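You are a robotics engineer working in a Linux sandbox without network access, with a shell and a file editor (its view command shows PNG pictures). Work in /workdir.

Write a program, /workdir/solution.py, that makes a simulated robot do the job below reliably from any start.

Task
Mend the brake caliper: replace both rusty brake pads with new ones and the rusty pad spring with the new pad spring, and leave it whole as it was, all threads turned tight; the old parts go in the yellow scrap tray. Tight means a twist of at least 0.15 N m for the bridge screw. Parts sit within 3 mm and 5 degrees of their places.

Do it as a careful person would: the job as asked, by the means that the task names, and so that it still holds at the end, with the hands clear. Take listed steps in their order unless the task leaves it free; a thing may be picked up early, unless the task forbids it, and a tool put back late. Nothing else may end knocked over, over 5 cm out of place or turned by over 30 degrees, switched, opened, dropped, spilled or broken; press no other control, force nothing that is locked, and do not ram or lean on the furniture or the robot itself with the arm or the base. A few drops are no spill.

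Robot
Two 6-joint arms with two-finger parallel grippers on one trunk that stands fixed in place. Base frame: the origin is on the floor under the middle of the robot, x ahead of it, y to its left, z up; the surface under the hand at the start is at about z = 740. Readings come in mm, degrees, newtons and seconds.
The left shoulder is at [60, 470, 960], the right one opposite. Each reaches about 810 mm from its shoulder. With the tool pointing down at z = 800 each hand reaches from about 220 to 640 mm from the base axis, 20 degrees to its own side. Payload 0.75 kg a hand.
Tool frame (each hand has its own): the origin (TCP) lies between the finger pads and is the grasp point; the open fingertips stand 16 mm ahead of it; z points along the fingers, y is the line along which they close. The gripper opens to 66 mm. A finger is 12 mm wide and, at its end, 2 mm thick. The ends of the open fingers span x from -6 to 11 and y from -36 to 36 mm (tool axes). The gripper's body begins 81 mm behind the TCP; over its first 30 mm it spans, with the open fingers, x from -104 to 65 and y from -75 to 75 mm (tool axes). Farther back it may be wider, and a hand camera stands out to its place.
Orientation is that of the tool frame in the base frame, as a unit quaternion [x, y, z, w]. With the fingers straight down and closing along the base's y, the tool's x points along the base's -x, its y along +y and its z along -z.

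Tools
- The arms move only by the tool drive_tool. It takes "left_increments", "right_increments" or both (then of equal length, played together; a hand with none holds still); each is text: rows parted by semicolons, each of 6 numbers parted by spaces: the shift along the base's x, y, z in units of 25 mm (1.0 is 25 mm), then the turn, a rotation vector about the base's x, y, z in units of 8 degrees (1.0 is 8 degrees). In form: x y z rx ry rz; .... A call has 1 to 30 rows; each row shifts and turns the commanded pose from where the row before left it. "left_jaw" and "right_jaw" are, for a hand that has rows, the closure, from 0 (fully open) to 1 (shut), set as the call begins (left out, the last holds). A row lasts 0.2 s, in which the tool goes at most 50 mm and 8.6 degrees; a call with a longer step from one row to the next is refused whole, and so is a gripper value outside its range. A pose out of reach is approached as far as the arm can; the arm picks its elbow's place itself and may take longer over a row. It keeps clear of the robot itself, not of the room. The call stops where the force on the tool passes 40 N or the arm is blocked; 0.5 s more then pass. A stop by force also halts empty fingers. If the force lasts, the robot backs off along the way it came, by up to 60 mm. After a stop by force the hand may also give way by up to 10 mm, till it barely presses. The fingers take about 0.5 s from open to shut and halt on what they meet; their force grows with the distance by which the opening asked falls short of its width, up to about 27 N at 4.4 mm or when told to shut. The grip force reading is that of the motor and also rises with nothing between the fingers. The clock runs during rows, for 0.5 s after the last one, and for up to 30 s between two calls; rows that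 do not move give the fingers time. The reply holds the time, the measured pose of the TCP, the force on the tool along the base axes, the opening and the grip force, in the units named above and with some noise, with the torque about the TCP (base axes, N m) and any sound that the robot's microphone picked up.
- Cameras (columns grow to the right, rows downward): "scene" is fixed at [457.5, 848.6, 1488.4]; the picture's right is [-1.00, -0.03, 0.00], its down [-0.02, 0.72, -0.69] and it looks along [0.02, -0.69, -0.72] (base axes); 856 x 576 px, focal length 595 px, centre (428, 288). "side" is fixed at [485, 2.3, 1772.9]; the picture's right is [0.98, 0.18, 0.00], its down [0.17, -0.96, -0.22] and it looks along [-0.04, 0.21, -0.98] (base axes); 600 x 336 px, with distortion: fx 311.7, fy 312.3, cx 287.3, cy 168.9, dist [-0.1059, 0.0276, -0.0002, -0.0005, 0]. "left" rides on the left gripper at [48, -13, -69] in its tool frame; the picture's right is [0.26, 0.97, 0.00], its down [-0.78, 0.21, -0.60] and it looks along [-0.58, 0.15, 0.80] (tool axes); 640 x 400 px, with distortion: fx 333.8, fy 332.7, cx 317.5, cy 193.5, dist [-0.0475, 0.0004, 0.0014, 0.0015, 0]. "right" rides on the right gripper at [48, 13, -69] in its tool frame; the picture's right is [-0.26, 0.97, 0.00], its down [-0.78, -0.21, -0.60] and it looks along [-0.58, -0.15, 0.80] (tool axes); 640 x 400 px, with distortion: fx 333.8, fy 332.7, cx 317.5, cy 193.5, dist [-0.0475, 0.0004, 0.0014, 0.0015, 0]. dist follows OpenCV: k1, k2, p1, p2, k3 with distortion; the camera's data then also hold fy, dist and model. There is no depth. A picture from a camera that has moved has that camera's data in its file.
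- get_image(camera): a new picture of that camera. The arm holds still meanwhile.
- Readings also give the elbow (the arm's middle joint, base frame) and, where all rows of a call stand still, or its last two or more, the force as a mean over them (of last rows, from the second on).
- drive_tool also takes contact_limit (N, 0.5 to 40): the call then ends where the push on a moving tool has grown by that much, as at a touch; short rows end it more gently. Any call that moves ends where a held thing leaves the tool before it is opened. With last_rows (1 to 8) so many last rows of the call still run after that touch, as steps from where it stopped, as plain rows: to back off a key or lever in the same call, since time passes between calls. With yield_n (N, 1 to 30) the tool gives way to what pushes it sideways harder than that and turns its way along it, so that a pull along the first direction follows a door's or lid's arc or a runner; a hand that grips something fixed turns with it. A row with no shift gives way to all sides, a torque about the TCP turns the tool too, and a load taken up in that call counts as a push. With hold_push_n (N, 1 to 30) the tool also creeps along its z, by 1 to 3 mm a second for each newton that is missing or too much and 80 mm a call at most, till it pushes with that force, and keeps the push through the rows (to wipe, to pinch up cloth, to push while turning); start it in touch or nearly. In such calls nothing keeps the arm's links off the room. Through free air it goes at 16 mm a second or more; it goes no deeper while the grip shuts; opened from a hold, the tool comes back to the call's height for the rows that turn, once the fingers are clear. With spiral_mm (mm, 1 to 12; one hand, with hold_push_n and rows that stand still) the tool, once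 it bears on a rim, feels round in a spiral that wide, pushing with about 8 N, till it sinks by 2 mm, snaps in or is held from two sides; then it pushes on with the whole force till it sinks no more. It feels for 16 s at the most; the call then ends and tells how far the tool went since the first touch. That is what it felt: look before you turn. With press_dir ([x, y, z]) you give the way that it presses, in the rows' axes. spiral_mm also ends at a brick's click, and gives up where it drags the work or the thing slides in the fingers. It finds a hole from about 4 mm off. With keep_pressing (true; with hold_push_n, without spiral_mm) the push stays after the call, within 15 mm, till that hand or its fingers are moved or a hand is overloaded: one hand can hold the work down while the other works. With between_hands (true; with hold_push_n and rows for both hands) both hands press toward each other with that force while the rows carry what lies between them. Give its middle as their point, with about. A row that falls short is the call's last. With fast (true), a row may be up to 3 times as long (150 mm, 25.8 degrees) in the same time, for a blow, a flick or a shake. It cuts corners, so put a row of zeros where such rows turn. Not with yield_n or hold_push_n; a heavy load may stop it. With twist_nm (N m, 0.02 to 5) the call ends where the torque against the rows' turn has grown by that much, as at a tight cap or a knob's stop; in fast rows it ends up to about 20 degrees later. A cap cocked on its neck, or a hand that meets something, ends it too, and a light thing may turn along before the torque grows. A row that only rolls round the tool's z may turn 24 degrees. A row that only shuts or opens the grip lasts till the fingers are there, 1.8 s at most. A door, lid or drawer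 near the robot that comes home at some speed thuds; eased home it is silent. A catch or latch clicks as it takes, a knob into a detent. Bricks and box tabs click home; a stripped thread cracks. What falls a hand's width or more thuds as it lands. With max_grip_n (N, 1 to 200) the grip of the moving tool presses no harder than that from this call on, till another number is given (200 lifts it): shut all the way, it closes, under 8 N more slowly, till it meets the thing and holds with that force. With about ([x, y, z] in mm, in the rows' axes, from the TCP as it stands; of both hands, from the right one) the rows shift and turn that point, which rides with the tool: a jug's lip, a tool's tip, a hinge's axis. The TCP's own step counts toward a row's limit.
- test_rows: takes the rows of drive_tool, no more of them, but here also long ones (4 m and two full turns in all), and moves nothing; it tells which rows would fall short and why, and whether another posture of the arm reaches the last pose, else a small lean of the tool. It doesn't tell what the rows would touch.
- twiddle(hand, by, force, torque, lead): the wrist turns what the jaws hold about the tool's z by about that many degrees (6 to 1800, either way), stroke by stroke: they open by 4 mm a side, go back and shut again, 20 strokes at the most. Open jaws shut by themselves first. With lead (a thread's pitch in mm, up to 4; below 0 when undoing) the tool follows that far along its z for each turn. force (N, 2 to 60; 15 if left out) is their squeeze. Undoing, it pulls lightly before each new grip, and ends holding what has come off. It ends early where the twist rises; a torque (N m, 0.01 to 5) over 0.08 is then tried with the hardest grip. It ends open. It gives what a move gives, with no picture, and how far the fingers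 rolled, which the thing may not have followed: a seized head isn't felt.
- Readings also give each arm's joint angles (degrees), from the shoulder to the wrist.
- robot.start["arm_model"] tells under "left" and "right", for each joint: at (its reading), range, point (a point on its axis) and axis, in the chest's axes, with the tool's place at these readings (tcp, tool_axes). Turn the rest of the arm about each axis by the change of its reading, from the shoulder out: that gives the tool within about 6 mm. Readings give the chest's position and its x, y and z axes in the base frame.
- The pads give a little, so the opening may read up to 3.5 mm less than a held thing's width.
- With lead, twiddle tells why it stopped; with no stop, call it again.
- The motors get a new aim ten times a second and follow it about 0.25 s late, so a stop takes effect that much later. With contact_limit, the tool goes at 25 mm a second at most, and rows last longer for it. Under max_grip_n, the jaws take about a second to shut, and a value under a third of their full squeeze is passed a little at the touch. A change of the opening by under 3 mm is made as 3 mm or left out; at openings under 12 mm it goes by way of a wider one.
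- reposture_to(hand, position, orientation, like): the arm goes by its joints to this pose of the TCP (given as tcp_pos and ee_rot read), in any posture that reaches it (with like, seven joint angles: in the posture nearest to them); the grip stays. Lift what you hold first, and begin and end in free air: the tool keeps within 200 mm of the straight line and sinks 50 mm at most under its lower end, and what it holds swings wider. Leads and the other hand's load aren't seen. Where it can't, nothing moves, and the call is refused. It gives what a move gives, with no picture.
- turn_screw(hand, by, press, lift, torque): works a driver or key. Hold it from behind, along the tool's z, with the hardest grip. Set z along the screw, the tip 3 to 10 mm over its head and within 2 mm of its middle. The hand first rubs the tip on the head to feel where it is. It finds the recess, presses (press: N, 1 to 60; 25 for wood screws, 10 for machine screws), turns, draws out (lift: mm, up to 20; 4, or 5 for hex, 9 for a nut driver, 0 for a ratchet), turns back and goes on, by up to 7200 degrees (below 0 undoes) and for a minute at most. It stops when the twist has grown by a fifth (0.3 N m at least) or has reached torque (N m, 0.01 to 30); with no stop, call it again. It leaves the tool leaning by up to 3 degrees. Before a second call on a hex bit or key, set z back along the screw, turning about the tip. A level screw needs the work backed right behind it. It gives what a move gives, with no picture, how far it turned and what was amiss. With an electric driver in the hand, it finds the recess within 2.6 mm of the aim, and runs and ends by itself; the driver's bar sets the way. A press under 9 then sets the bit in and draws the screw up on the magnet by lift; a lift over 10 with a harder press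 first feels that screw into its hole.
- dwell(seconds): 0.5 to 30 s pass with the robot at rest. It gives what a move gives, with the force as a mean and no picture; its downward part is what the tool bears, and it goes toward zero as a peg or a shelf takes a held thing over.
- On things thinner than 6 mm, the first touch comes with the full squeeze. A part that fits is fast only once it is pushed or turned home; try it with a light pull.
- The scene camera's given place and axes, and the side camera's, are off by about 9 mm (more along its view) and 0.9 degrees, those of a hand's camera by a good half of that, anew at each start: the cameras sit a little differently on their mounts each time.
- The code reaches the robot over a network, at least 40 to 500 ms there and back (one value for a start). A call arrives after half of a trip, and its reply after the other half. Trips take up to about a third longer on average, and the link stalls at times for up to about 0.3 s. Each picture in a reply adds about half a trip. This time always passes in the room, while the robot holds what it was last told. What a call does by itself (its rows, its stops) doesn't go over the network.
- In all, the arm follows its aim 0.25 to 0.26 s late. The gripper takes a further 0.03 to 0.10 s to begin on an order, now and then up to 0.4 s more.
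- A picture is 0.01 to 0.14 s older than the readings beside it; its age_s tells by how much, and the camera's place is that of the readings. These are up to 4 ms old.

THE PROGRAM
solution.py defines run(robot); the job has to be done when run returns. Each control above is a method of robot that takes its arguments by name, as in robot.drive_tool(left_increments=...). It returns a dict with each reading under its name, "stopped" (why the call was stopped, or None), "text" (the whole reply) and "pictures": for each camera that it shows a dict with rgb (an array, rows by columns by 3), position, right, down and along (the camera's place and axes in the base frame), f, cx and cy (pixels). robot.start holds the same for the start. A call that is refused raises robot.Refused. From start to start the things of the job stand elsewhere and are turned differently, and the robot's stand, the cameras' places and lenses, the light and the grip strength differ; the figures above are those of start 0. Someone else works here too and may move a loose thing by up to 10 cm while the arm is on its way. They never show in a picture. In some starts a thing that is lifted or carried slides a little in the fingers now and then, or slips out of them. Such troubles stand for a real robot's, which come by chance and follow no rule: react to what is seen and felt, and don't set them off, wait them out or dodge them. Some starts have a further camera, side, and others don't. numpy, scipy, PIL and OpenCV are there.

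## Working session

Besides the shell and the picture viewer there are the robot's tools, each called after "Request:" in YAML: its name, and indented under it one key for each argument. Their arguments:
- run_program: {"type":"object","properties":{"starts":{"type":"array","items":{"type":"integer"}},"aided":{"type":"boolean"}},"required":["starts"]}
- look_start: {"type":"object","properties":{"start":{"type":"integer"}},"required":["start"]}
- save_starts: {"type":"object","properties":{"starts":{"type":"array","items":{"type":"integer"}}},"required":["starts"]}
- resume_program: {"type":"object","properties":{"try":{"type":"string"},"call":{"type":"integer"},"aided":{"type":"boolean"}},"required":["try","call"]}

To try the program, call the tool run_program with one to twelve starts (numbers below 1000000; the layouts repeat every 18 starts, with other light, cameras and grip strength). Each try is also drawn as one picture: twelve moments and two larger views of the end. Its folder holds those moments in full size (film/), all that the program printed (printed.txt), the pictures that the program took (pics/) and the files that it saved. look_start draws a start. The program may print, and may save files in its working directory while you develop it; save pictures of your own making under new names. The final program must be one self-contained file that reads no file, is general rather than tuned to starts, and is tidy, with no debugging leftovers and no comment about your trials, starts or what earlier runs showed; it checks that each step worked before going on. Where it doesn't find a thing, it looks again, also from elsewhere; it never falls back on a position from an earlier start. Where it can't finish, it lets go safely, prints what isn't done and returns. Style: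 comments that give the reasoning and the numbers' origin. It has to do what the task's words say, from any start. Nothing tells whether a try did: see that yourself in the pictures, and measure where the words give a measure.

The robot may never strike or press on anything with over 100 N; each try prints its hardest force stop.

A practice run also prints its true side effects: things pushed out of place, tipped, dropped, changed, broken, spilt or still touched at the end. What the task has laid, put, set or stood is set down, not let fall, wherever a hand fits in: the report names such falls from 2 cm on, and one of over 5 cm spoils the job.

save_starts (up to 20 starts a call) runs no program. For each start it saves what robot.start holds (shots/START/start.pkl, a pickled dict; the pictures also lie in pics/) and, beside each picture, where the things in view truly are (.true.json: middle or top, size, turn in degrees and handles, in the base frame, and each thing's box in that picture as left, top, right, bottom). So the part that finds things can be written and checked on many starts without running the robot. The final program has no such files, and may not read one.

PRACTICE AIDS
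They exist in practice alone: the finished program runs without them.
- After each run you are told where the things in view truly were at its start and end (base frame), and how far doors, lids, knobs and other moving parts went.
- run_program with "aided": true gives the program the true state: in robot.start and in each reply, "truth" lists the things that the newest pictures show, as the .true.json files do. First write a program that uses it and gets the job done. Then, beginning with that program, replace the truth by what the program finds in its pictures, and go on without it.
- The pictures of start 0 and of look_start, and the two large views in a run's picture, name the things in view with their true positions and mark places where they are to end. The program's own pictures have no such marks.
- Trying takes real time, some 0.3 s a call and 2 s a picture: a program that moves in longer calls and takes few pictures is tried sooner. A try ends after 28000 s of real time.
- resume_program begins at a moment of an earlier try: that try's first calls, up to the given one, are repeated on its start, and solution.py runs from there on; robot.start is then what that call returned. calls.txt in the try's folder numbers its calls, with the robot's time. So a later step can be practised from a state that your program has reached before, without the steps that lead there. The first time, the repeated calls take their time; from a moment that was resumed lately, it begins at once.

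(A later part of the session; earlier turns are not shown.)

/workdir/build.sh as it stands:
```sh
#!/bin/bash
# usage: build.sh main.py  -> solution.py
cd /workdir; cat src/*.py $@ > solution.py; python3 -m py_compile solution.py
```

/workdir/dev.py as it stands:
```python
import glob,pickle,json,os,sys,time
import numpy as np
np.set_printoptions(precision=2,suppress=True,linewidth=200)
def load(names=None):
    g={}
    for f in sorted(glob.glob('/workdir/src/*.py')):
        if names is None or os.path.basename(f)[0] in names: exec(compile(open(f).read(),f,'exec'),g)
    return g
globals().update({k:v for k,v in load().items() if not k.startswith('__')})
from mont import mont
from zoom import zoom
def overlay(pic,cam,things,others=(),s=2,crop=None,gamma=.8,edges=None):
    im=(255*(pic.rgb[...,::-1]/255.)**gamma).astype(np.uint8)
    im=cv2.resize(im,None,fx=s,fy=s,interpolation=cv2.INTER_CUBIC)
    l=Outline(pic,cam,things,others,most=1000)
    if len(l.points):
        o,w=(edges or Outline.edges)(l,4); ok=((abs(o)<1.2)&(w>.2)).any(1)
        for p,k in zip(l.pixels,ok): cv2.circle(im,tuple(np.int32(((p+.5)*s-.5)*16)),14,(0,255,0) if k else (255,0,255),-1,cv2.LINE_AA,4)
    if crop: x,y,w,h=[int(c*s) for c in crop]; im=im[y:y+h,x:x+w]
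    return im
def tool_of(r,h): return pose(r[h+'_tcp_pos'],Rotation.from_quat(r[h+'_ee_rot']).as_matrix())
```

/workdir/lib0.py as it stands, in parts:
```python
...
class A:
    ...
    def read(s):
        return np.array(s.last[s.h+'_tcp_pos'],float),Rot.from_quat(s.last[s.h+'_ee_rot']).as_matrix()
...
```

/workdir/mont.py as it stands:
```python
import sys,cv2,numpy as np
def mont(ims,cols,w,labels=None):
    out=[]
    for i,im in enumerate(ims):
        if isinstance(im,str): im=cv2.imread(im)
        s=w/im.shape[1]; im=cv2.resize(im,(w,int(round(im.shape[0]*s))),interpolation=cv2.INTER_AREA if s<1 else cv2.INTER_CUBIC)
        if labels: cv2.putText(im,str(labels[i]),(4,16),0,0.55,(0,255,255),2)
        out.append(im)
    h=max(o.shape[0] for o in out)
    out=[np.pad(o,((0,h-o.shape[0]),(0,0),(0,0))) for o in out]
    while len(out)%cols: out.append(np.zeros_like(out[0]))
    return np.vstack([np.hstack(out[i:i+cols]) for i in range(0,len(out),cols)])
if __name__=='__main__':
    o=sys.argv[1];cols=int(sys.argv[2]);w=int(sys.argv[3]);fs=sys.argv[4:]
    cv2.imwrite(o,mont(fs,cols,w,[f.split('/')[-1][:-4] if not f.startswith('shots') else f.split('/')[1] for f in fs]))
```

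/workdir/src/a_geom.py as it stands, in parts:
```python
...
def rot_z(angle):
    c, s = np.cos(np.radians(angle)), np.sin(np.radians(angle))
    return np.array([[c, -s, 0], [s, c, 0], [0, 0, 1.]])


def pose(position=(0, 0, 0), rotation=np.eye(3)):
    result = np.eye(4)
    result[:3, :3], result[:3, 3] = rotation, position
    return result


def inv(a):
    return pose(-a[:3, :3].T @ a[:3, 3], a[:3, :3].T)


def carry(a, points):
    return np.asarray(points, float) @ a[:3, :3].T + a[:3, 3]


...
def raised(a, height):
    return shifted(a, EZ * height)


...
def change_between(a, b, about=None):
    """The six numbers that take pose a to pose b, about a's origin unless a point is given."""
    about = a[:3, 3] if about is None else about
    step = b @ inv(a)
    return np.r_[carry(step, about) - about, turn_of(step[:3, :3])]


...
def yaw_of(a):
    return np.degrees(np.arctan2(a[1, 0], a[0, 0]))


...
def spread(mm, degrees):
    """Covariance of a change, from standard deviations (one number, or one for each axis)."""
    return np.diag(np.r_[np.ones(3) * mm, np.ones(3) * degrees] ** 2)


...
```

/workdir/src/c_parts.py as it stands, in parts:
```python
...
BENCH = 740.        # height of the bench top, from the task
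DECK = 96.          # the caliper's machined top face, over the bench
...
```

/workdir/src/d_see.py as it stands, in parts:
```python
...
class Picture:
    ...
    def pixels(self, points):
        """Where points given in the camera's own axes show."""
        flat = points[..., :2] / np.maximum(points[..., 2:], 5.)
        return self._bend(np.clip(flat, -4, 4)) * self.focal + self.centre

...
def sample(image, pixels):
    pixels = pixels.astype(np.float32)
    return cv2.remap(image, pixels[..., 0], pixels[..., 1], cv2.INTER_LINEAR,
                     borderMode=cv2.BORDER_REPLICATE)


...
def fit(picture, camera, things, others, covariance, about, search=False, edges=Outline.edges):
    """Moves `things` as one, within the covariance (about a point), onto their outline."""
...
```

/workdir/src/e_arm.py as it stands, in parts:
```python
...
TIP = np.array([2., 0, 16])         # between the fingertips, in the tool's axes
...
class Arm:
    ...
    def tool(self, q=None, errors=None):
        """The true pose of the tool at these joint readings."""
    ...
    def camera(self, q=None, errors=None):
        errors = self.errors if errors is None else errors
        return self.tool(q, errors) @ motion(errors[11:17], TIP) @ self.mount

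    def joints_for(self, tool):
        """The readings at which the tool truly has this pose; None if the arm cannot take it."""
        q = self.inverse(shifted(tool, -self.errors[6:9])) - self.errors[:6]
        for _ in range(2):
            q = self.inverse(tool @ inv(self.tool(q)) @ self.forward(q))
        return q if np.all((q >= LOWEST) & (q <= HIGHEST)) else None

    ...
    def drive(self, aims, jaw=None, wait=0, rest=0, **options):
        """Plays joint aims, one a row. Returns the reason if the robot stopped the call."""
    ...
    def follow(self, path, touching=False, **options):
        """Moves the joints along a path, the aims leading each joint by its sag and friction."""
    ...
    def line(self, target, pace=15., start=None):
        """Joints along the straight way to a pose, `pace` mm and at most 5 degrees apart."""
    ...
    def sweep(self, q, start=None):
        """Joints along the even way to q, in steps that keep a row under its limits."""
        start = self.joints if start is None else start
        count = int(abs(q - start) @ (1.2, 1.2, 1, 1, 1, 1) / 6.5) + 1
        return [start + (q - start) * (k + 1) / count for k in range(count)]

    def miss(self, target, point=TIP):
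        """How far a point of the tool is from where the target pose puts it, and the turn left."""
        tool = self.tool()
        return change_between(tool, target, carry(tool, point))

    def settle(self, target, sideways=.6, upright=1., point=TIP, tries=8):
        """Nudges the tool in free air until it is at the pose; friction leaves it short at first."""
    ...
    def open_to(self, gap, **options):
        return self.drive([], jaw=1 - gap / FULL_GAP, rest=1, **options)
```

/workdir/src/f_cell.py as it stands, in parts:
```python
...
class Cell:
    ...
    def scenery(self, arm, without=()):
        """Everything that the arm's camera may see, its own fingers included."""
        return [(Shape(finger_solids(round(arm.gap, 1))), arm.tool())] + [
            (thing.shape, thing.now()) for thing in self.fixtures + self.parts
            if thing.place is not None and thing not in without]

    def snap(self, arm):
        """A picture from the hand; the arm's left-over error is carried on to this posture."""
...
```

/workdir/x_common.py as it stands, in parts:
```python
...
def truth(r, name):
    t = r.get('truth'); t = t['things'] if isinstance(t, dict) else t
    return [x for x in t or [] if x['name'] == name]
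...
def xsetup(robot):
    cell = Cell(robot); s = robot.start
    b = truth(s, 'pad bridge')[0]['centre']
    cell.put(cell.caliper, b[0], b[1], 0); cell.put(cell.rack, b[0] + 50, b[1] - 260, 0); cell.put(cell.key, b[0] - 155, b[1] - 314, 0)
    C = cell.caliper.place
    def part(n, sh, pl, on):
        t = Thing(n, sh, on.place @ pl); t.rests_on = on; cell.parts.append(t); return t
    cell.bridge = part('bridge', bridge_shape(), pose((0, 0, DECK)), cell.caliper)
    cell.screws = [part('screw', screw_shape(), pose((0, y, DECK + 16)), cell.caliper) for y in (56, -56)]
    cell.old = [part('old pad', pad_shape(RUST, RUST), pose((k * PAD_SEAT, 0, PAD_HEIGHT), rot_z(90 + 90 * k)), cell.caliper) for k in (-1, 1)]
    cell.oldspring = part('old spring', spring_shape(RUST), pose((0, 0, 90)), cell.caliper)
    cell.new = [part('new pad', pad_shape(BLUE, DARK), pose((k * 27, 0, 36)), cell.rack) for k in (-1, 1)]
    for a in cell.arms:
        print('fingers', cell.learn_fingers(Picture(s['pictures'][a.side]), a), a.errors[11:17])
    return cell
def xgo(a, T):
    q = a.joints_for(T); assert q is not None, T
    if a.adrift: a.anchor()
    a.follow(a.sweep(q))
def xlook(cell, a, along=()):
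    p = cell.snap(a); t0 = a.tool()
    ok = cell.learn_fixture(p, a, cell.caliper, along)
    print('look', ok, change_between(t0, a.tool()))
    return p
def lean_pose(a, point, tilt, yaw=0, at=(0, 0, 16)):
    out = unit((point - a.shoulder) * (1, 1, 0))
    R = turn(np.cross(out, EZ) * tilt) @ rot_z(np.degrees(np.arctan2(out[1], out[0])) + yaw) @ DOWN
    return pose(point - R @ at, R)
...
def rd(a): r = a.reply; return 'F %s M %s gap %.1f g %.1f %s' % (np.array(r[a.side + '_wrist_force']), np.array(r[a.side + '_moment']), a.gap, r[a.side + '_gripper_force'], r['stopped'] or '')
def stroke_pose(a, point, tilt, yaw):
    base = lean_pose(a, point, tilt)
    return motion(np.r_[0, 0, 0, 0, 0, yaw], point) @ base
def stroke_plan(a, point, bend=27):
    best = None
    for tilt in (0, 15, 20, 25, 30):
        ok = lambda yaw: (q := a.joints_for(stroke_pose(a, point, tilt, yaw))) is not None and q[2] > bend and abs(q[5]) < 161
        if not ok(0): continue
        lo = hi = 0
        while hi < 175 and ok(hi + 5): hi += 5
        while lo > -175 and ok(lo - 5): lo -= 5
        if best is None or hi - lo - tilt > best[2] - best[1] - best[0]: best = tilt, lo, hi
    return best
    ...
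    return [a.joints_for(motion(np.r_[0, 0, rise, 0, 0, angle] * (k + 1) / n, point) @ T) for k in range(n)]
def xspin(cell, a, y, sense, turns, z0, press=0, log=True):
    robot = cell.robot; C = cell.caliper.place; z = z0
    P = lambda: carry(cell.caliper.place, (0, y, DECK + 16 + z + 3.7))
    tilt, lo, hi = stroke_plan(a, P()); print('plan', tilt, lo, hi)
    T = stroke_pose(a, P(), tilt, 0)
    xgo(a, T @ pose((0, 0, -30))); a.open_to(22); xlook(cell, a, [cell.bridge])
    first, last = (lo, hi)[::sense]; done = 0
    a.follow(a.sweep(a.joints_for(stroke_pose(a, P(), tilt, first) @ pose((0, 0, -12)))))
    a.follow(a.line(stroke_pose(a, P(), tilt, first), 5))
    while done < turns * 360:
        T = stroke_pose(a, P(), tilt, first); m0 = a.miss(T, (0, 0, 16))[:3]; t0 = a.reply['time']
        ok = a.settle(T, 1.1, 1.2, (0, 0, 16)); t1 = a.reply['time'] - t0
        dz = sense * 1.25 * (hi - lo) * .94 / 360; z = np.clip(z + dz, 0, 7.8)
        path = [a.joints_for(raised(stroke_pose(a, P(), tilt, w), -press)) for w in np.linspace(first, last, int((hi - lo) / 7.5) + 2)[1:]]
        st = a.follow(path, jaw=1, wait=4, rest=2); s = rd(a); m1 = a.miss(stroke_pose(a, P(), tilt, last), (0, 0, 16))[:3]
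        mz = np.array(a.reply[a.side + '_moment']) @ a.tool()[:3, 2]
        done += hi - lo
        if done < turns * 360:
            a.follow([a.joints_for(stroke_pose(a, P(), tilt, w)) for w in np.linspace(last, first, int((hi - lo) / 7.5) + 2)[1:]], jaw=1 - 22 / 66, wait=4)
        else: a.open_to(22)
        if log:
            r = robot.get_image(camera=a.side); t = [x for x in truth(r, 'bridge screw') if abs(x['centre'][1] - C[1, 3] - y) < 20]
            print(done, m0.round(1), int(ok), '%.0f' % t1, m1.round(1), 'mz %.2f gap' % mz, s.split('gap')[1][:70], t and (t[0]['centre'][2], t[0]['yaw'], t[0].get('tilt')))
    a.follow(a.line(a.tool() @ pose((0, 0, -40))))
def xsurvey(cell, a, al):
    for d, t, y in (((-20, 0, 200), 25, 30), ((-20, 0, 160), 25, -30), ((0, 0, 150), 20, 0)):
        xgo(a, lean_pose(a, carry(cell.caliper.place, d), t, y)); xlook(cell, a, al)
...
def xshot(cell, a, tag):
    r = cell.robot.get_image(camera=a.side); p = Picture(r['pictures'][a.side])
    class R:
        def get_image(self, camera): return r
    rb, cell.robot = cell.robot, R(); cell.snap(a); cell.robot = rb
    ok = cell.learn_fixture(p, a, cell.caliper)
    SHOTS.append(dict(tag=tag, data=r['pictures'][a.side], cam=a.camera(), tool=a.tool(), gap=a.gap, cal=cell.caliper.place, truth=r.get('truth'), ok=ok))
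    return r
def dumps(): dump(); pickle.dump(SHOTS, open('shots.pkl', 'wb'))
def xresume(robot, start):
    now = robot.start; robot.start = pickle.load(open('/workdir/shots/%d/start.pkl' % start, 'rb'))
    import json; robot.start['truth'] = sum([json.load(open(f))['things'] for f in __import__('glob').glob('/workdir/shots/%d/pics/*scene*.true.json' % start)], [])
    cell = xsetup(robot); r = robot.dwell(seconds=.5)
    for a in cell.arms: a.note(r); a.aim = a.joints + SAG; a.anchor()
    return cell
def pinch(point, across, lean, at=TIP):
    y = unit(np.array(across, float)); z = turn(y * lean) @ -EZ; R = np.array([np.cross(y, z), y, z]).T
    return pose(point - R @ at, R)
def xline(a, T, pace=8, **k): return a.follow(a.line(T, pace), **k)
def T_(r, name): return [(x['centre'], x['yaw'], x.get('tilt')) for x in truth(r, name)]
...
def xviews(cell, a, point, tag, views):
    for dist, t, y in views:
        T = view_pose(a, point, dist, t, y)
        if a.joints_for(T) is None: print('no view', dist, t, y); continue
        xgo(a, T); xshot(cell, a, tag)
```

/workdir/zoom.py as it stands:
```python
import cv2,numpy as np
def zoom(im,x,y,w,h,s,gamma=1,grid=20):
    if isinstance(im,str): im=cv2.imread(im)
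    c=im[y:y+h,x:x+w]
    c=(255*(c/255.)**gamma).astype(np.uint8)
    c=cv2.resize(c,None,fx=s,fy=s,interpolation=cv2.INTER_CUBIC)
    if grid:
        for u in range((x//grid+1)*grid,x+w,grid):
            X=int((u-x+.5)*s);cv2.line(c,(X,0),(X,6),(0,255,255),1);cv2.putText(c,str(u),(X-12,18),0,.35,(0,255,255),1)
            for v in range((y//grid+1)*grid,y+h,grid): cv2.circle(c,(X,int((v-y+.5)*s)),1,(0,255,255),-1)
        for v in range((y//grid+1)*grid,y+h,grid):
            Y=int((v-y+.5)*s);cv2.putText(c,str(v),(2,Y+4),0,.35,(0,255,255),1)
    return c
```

View /workdir/v/a.png

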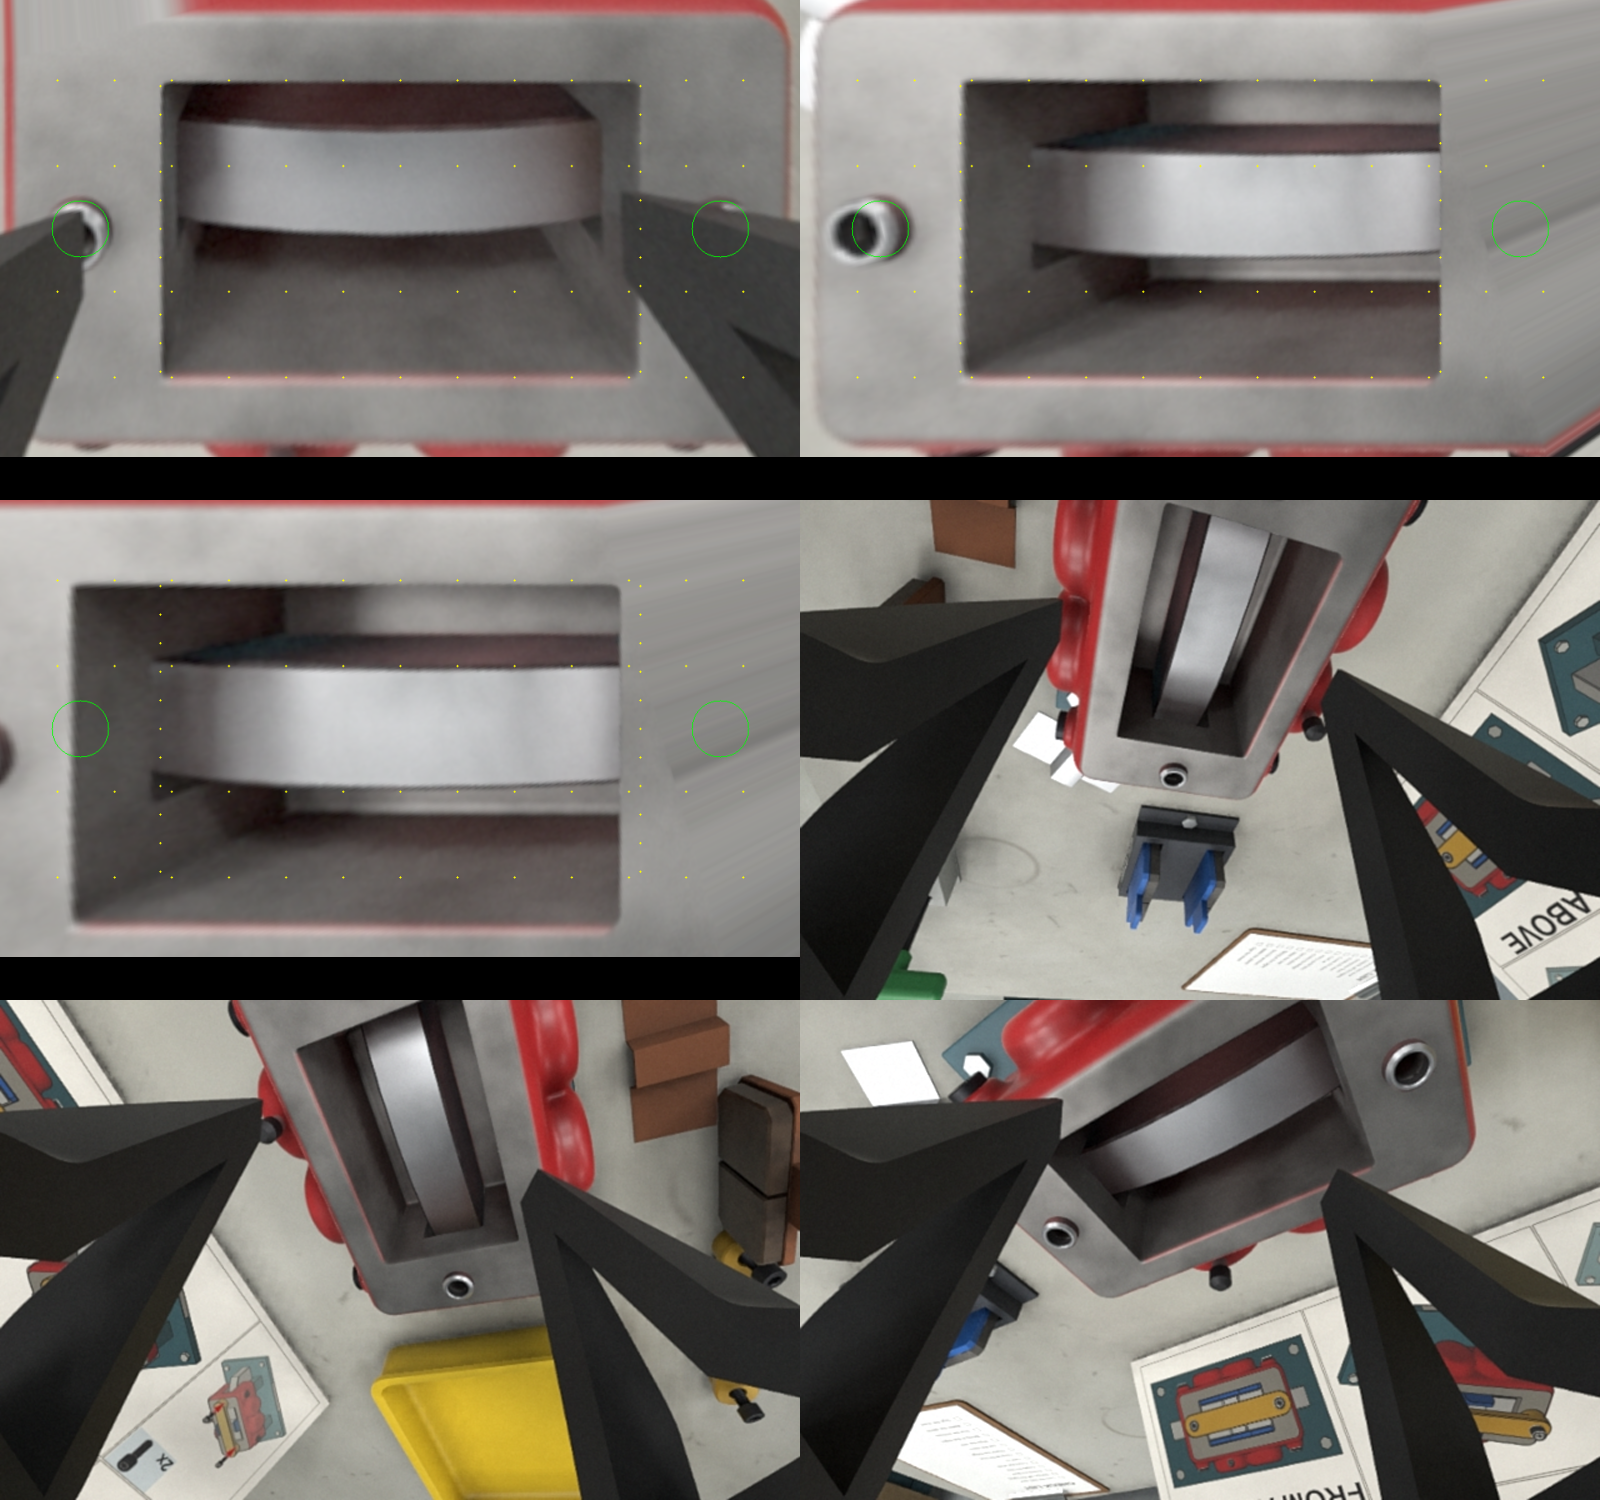

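```bash
cd /workdir && cat > m_boss.py <<'E'
from dev import *
S=pickle.load(open('s016.pkl','rb'))+pickle.load(open('s015.pkl','rb'))
def ortho(s,c,z,R=12,sc=16,F=None):
    p=Picture(s['data']);g=np.stack(np.meshgrid(np.arange(-R,R,1/sc),np.arange(-R,R,1/sc)),-1)
    P=np.dstack([g[...,1]+c[0],g[...,0]+c[1],np.full(g.shape[:2],z)])
    px=p.pixels(carry(inv(s['cam'])@(s['cal'] if F is None else F),P));im=sample(p.rgb,px)[...,::-1]
    im=(255*(im/255)**.7).astype(np.uint8).copy()
    for r in (3,4,5,6):
        for t in range(0,360,30): cv2.circle(im,(int((R+r*np.cos(np.radians(t)))*sc),int((R+r*np.sin(np.radians(t)))*sc)),1,(0,255,0),-1)
    return im
ims=[ortho(S[i],(0,y),z) for z in (99,100) for i,y in ((5,-56),(6,56),(8,56),(13,-56))]
ims.append(zoom(S[6]['data']['rgb'][...,::-1].copy(),550,180,90,160,4,.7,0)[:384]);ims.append(zoom(S[6]['data']['rgb'][...,::-1].copy(),550,260,90,90,4,.7,0))
ims+= [zoom(S[9+5]['data']['rgb'][...,::-1].copy(),170,0,160,160,2.4,.7,0),zoom(S[9+8]['data']['rgb'][...,::-1].copy(),270,50,140,140,2.7,.7,0)]
cv2.imwrite('v/a.png',mont(ims,4,384))
E
python3 m_boss.py
```

```text
(no output)
```

View /workdir/v/a.png

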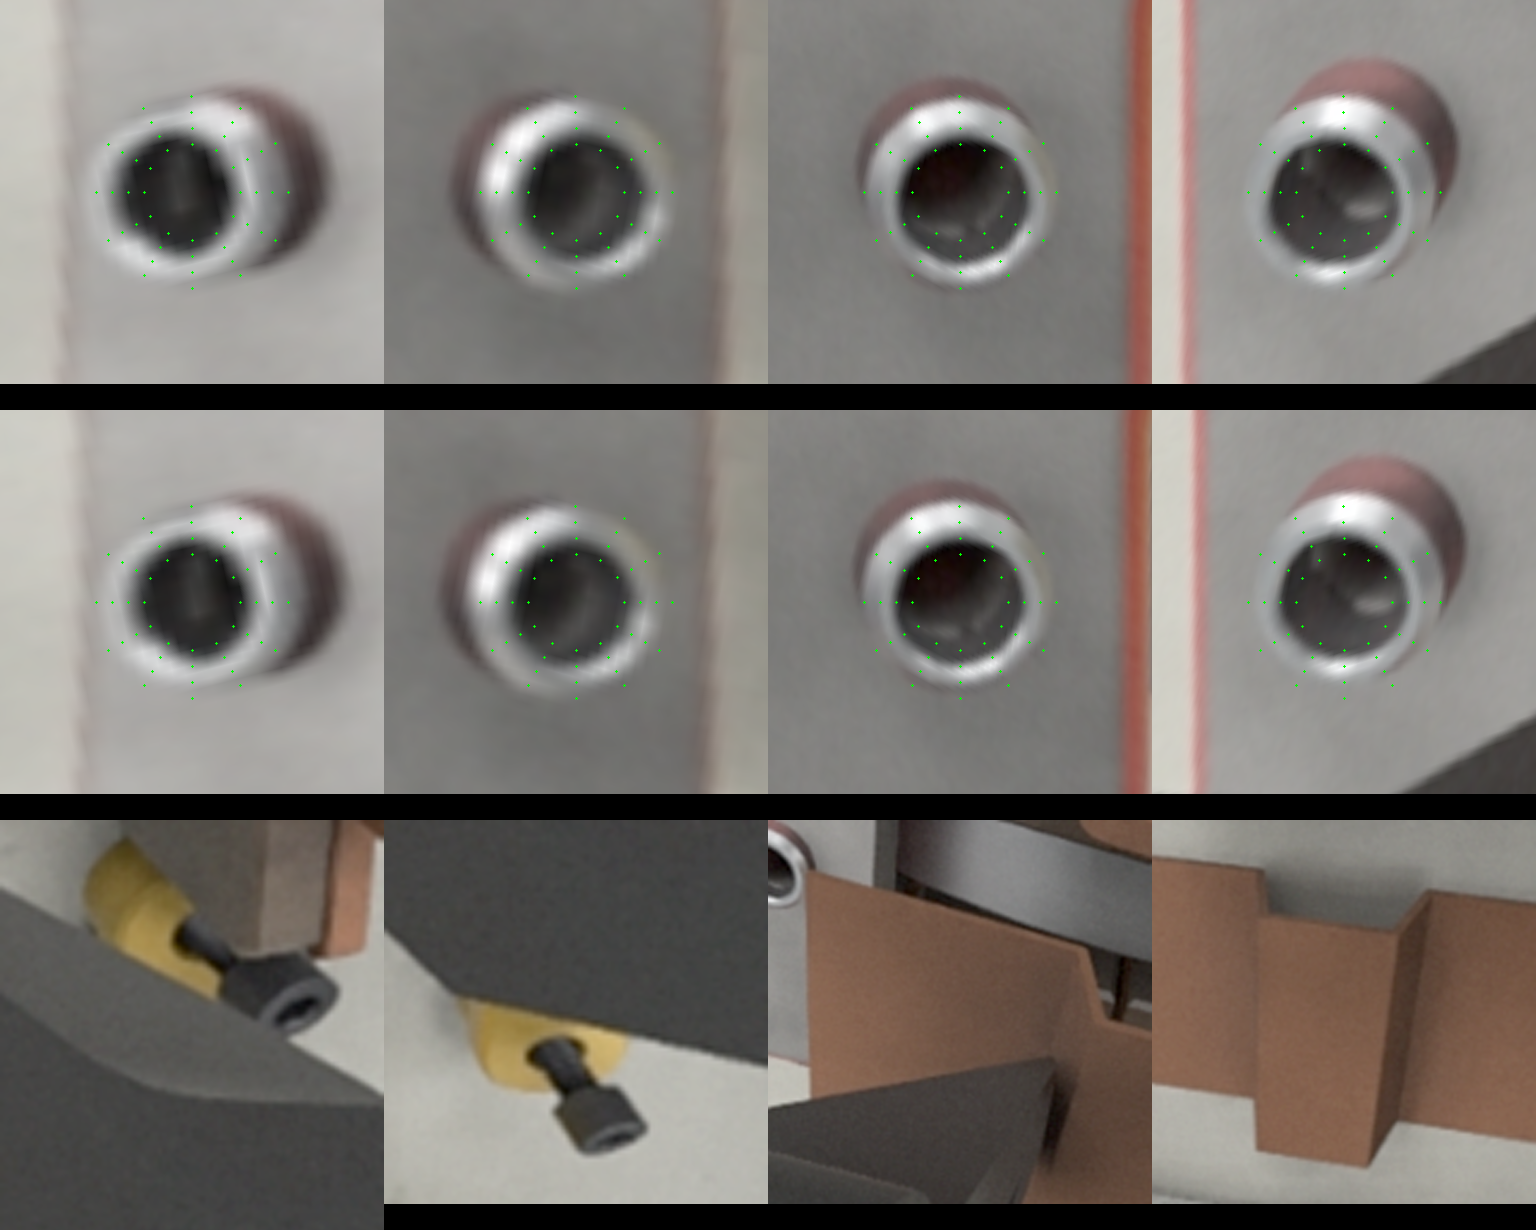

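```bash
cd /workdir && python3 - <<'E'
s=open('x_common.py').read()
a=s.index('def xspin');b=s.index('def xsurvey')
s=s[:a]+'''def xspin(cell, a, y, sense, turns, z0, press=0, log=True):
    robot = cell.robot; C = cell.caliper.place; z = z0; AT = (2, 0, 16)
    P = lambda: carry(cell.caliper.place, (0, y, DECK + 16 + z + 2.8 + tilt * .08))
    tilt = 0; tilt, lo, hi = stroke_plan(a, P()); print('plan', tilt, lo, hi)
    T = stroke_pose(a, P(), tilt, 0)
    xgo(a, T @ pose((0, 0, -30))); a.open_to(24); xlook(cell, a, [cell.bridge])
    first, last = (lo, hi)[::sense]; done = 0
    a.follow(a.sweep(a.joints_for(stroke_pose(a, P(), tilt, first) @ pose((0, 0, -14)))))
    a.follow(a.line(stroke_pose(a, P(), tilt, first), 5))
    while done < turns * 360:
        T = stroke_pose(a, P(), tilt, first); m0 = a.miss(T, AT)[:3]; t0 = a.reply['time']
        ok = a.settle(T, 1.5, 1.3, AT, 4); t1 = a.reply['time'] - t0
        path = [a.joints_for(raised(stroke_pose(a, P(), tilt, w), -press * (z > 6))) for w in np.linspace(first, last, int((hi - lo) / 7.5) + 2)[1:]]
        st = a.follow(path, jaw=1, wait=4, rest=2, touching=True); s = rd(a); m1 = a.miss(stroke_pose(a, P(), tilt, last), AT)[:3]
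        mz = np.array(a.reply[a.side + '_moment']) @ a.tool()[:3, 2]; lag = (a.aim - a.joints)[5]
        done += hi - lo
        a.follow([a.joints_for(stroke_pose(a, P(), tilt, w)) for w in np.linspace(last, first, int((hi - lo) / 7.5) + 2)[1:]], jaw=1 - 24 / 66, wait=4)
        r = robot.get_image(camera=a.side); t = [x for x in truth(r, 'bridge screw') if abs(x['centre'][1] - C[1, 3] - y) < 20]
        if t: z = t[0]['centre'][2] - 843.4
        print(done, m0.round(1), int(ok), '%.0f' % t1, m1.round(1), 'mz %.2f lag %.1f gap' % (mz, lag), s.split('gap')[1][:70], t and (t[0]['centre'], t[0]['yaw'], t[0].get('tilt')))
        if abs(mz) > .18 and z < 1:
            turns = min(turns, (done + 1 + (hi - lo)) / 360)
    a.follow(a.line(a.tool() @ pose((0, 0, -40))))
'''+s[b:]
s=s.replace("    base = lean_pose(a, point, tilt)\n","    base = lean_pose(a, point, tilt, 0, (2, 0, 16))\n").replace("for tilt in (0, 15, 20, 25, 30):","for tilt in (0, 15, 20, 25):")
open('x_common.py','w').write(s)
E
cat > x5.py <<'E'
def run(robot):
  try:
    cell = xresume(robot, 4); a, b = cell.arms
    for s in cell.screws + [cell.bridge]: s.place = None
    C = lambda *p: carry(cell.caliper.place, p)
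    V = ((150, 5, 45), (150, 5, -45), (150, 12, 100), (150, 12, -100))
    xviews(cell, a, C(0, 0, DECK), 'open', V)
    B = pose((337, 234, BENCH), rot_z(1)); cell.bridge.rests_on = None
    G = lambda z: pinch(carry(B, (0, 0, z)), B[:3, 0], -14, (3, 0, 16))
    for z in (90, 45):
        xgo(a, G(z)); p = cell.snap(a); f = fit(p, a.camera(), [(cell.bridge.shape, B)], cell.scenery(a), spread((4, 4, 1), (.3, .3, 3)), B[:3, 3], search=1); B = f.step @ B; print(f.count, f.share, B[:3, 3], yaw_of(B))
    a.open_to(34); xline(a, G(20)); a.settle(G(20)); xline(a, G(11), 3); a.settle(G(11), 1); a.drive([], jaw=1, rest=4)
    H = inv(a.tool()) @ B; xline(a, G(146), 10); p = cell.snap(a)
    f = fit(p, a.camera(), [(cell.bridge.shape, a.tool() @ H)], cell.scenery(a), spread(1.5, 1.5), carry(a.tool(), TIP)); H2 = inv(a.tool()) @ f.step @ a.tool() @ H; print('held', f.count, f.share, change_between(a.tool() @ H, a.tool() @ H2)); H = H2
    P = lambda z, dx=0, dy=0: cell.caliper.place @ pose((dx, dy, DECK + z)) @ inv(H); low = H[:3, 3]
    xline(a, P(40), 15); xlook(cell, a)
    for dx, dy in ((0, 0), (1.5, 0), (0, 1.5), (-1.5, 0), (0, -1.5), (3, 0), (0, 3), (0, 0)):
        xline(a, P(22, dx, dy), 4); ok = a.settle(P(16, dx, dy), .7, 1.5, low, 5); m = a.miss(P(16), low)
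        xline(a, P(-4, dx, dy), 2.5, touching=True)
        r = xshot(cell, a, 'bridge on')
        print(dx, dy, ok, -m[:3].round(1), -a.miss(P(0), low).round(1), T_(r, 'pad bridge'), T_(r, 'bridge screw'))
    a.open_to(32); xline(a, P(40)); cell.bridge.place = cell.caliper.place @ pose((0, 0, DECK)); cell.bridge.rests_on = cell.caliper
    xviews(cell, a, C(0, 0, DECK + 20), 'loose', V[:2])
    xspin(cell, a, 56, -1, 9.5, 7.8, 6)
    xspin(cell, a, -56, -1, 1.5, 7.8, 6)
  finally: dumps()
E
./build.sh x_common.py x5.py
```

```text
(no output)
```

Request:
resume_program:
  try: "014_start4"
  call: 320
  aided: true

```text
start 4: the program ran to its end; ended at 1351 s after 210 calls; force stops 1, the hardest at 40 N; side effects: none; picture: runs/017_start4/film.png
truly, at the start (base frame, mm): new brake pad middle [498.0, -210.0, 776.0], turned -90.0 degrees; new brake pad middle [552.0, -210.0, 776.0], turned -90.0 degrees; new pad spring middle [430.0, -100.0, 746.0], turned 155.0 degrees; pad bridge middle [475.0, 50.0, 844.0], turned -90.0 degrees; bridge screw middle [475.0, 106.0, 843.0], turned -90.0 degrees; bridge screw middle [475.0, -6.0, 843.0], turned -90.0 degrees; rusty brake pad middle [456.0, 50.0, 816.0], turned -90.0 degrees; rusty brake pad middle [494.0, 50.0, 816.0], turned 90.0 degrees; rusty pad spring middle [475.0, 50.0, 836.0], turned -90.0 degrees; scrap top [485.0, 330.0, 744.0], turned -88.0 degrees; green t-handle hex key middle [320.0, -264.0, 800.0], turned -180.0 degrees; yellow scrap tray middle [485.0, 330.0, 760.0], turned -88.0 degrees
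truly, at the end (base frame, mm): new brake pad middle [498.0, -210.0, 776.0], turned -90.0 degrees; new brake pad middle [552.0, -210.0, 776.0], turned -90.0 degrees; new pad spring middle [430.0, -100.0, 746.0], turned 155.0 degrees; pad bridge middle [475.0, 50.0, 844.0], turned -90.0 degrees; bridge screw middle [475.0, 106.0, 843.0], turned -72.0 degrees; bridge screw middle [475.0, -6.0, 849.0], turned -34.0 degrees; rusty brake pad middle [456.0, 50.0, 816.0], turned -90.0 degrees; rusty brake pad middle [493.0, 50.0, 816.0], turned 90.0 degrees; rusty pad spring middle [475.0, 51.0, 836.0], turned -90.0 degrees; scrap top [485.0, 330.0, 744.0], turned -88.0 degrees; green t-handle hex key middle [320.0, -264.0, 800.0], turned -180.0 degrees; caliper leaflet middle [756.0, 80.0, 873.0], turned -87.0 degrees; yellow scrap tray middle [485.0, 330.0, 760.0], turned -88.0 degrees
 851.0], -179.0, 0)]
3 0 True [ 2.6  0.1 -0.1] [ 4.5 -1.5  3.1 -0.4 -0.2 -0.1] [([479.0, 51.0, 848.0], -91.0, 1)] [([478.0, 107.0, 856.0], -33.0, 2), ([477.0, -6.0, 856.0], 179.0, 16)]
0 3 False [ 0.3  3.4 -0.8] [ 2.3  1.6  3.1 -0.6 -0.1 -0.1] [([477.0, 54.0, 848.0], -91.0, 1)] [([479.0, 110.0, 857.0], -34.0, 15), ([477.0, 0.0, 857.0], 180.0, 10)]
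0 0 True [ 0.3 -0.3  0.7] [ 0.4 -2.2  1.1 -0.9 -0.7  0.2] [([475.0, 50.0, 846.0], -90.0, 1)] [([473.0, 105.0, 856.0], -37.0, 18), ([474.0, -7.0, 856.0], 176.0, 17)]
plan 0 -165 155
look True [ 0.27  0.08 -0.44 -0.04 -0.15 -0.38]
320 [ 0.1  2.6 -6.2] 0 5 [-17.3  -2.2  10.3] mz -0.10 lag 0.2 gap  0.0 g 0.1  ([475.0, 106.0, 851.0], -52.0, 0)
640 [-2.8 -4.9 10.2] 1 4 [0.2 0.3 0.8] mz -0.02 lag 0.4 gap  10.6 g 33.6  ([475.0, 106.0, 850.0], 3.0, 0)
960 [-1.7 -0.9  1.5] 1 2 [ 1.3 -0.4  1.5] mz 0.00 lag 0.4 gap  11.9 g 33.1  ([475.0, 106.0, 849.0], 50.0, 0)
1280 [-0.8 -1.4  0.8] 0 6 [ 0.6 -0.2  0.9] mz -0.05 lag 0.2 gap  12.0 g 33.0  ([475.0, 106.0, 848.0], 90.0, 0)
1600 [-0.8  0.1 -3.1] 1 2 [-0.1  0.1  0.9] mz -0.03 lag 0.4 gap  10.6 g 32.9  ([475.0, 106.0, 847.0], 126.0, 0)
1920 [-1.4 -0.4 -1.2] 1 0 [-0.1  0.4 -0.3] mz -0.03 lag 0.6 gap  10.5 g 33.2  ([475.0, 106.0, 846.0], -175.0, 0)
2240 [ 0.6 -0.2 -0.1] 1 0 [ 1.6 -0.4  0.6] mz 0.01 lag 0.5 gap  10.6 g 33.0  ([475.0, 106.0, 844.0], -116.0, 0)
2560 [ 0.2 -1.5 -1.3] 0 5 [ 0.9 -0.2  0.1] mz -0.15 lag 0.9 gap  10.5 g 32.8  ([475.0, 106.0, 843.0], -54.0, 0)
2880 [-0.6 -0.9 -0. ] 1 0 [ 0.5  0.1 -1.1] mz -0.01 lag 0.5 gap  11.6 g 33.2  ([475.0, 106.0, 843.0], -71.0, 0)
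3200 [-0.1  0.2 -0. ] 1 0 [ -1.8 -11.2  -5.5] mz 0.02 lag -0.1 gap  0.0 g 25.9  ([475.0, 106.0, 843.0], -71.0, 0)
3520 [-0.6  2.4 -0.2] 0 5 [0.3 0.1 1.8] mz -0.10 lag 0.5 gap  11.9 g 33.4  ([475.0, 106.0, 843.0], -72.0, 0)
plan 25 -45 45
look True [-0.87  0.12 -0.45 -0.07 -0.01  0.16]
90 [-1.6  3.2 -6.1] 1 2 [ 0.1  0.3 -0.7] mz -0.01 lag 0.3 gap  10.3 g 32.7  ([475.0, -6.0, 851.0], 58.0, 0)
180 [0.8 0.3 1.6] 1 2 [ 0.3  0.6 -0.2] mz 0.00 lag 0.3 gap  11.9 g 32.9  ([475.0, -6.0, 850.0], -32.0, 0)
270 [ 0.7  0.9 -2.8] 1 4 [0.2 1.6 0.4] mz -0.03 lag 0.2 gap  10.5 g 33.0  ([475.0, -6.0, 850.0], -123.0, 0)
360 [1.5 0.  1.2] 1 0 [0.1 0.  1.8] mz 0.02 lag 0.3 gap  11.9 g 32.7  ([475.0, -6.0, 850.0], 147.0, 0)
450 [-1.3  0.9 -1.2] 1 2 [0.3 1.7 0.9] mz 0.02 lag 0.6 gap  10.5 g 32.6  ([475.0, -6.0, 849.0], 56.0, 0)
540 [ 0.5  0.  -0.1] 1 0 [0.4 0.  0.3] mz 0.03 lag 0.1 gap  11.9 g 33.2  ([475.0, -6.0, 849.0], -34.0, 0)
```

```bash
cd /workdir && head -16 runs/017*/printed.txt
```

```text
fingers True [-3.79  0.64 -7.21 -0.47 -0.37 -0.13]
fingers True [ 6.69  4.84 -4.46 -0.15 -0.25  0.1 ]
54 0.8852459016393442 [341.98 228.49 740.2 ] 0.3663492187275645
66 0.88 [342.38 228.1  740.3 ] 0.37200321898348043
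held 64 0.8533333333333334 [ 1.19  0.52  0.89 -0.16 -0.09 -0.08]
look True [ 0.35  0.01  0.67 -0.12 -0.07 -0.25]
0 0 False [ 0.3  0.7 -0.8] [ 0.1 -2.1 -0.  -0.5 -0.1 -0.2] [([475.0, 50.0, 845.0], -90.0, 1)] [([476.0, 105.0, 856.0], -34.0, 16), ([475.0, -8.0, 855.0], 146.0, 19)]
1.5 0 True [ 1.  -0.2 -1.3] [ 3.6 -0.5  3.1 -0.6 -0.3  0. ] [([478.0, 52.0, 848.0], -90.0, 1)] [([476.0, 108.0, 856.0], -33.0, 4), ([478.0, -4.0, 851.0], 170.0, 14)]
0 1.5 False [ 0.8  1.1 -0.2] [ 3.3 -0.   3.1 -0.8 -0.1 -0.1] [([478.0, 52.0, 848.0], -90.0, 1)] [([476.0, 108.0, 856.0], -33.0, 3), ([477.0, -5.0, 856.0], 178.0, 15)]
-1.5 0 False [-1.7 -0.4 -0.9] [ 0.2 -2.1  0.1 -0.8 -0.2  0.4] [([475.0, 50.0, 845.0], -90.0, 1)] [([476.0, 105.0, 856.0], -32.0, 13), ([476.0, -7.0, 856.0], 178.0, 11)]
0 -1.5 False [-0.7 -2.8  1.4] [ 0.6 -2.1 -1.  -0.2 -0.   0. ] [([475.0, 50.0, 844.0], -90.0, 1)] [([475.0, 106.0, 851.0], -33.0, 0), ([475.0, -6.0, 851.0], -179.0, 0)]
3 0 True [ 2.6  0.1 -0.1] [ 4.5 -1.5  3.1 -0.4 -0.2 -0.1] [([479.0, 51.0, 848.0], -91.0, 1)] [([478.0, 107.0, 856.0], -33.0, 2), ([477.0, -6.0, 856.0], 179.0, 16)]
0 3 False [ 0.3  3.4 -0.8] [ 2.3  1.6  3.1 -0.6 -0.1 -0.1] [([477.0, 54.0, 848.0], -91.0, 1)] [([479.0, 110.0, 857.0], -34.0, 15), ([477.0, 0.0, 857.0], 180.0, 10)]
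0 0 True [ 0.3 -0.3  0.7] [ 0.4 -2.2  1.1 -0.9 -0.7  0.2] [([475.0, 50.0, 846.0], -90.0, 1)] [([473.0, 105.0, 856.0], -37.0, 18), ([474.0, -7.0, 856.0], 176.0, 17)]
plan 0 -165 155
look True [ 0.27  0.08 -0.44 -0.04 -0.15 -0.38]
```

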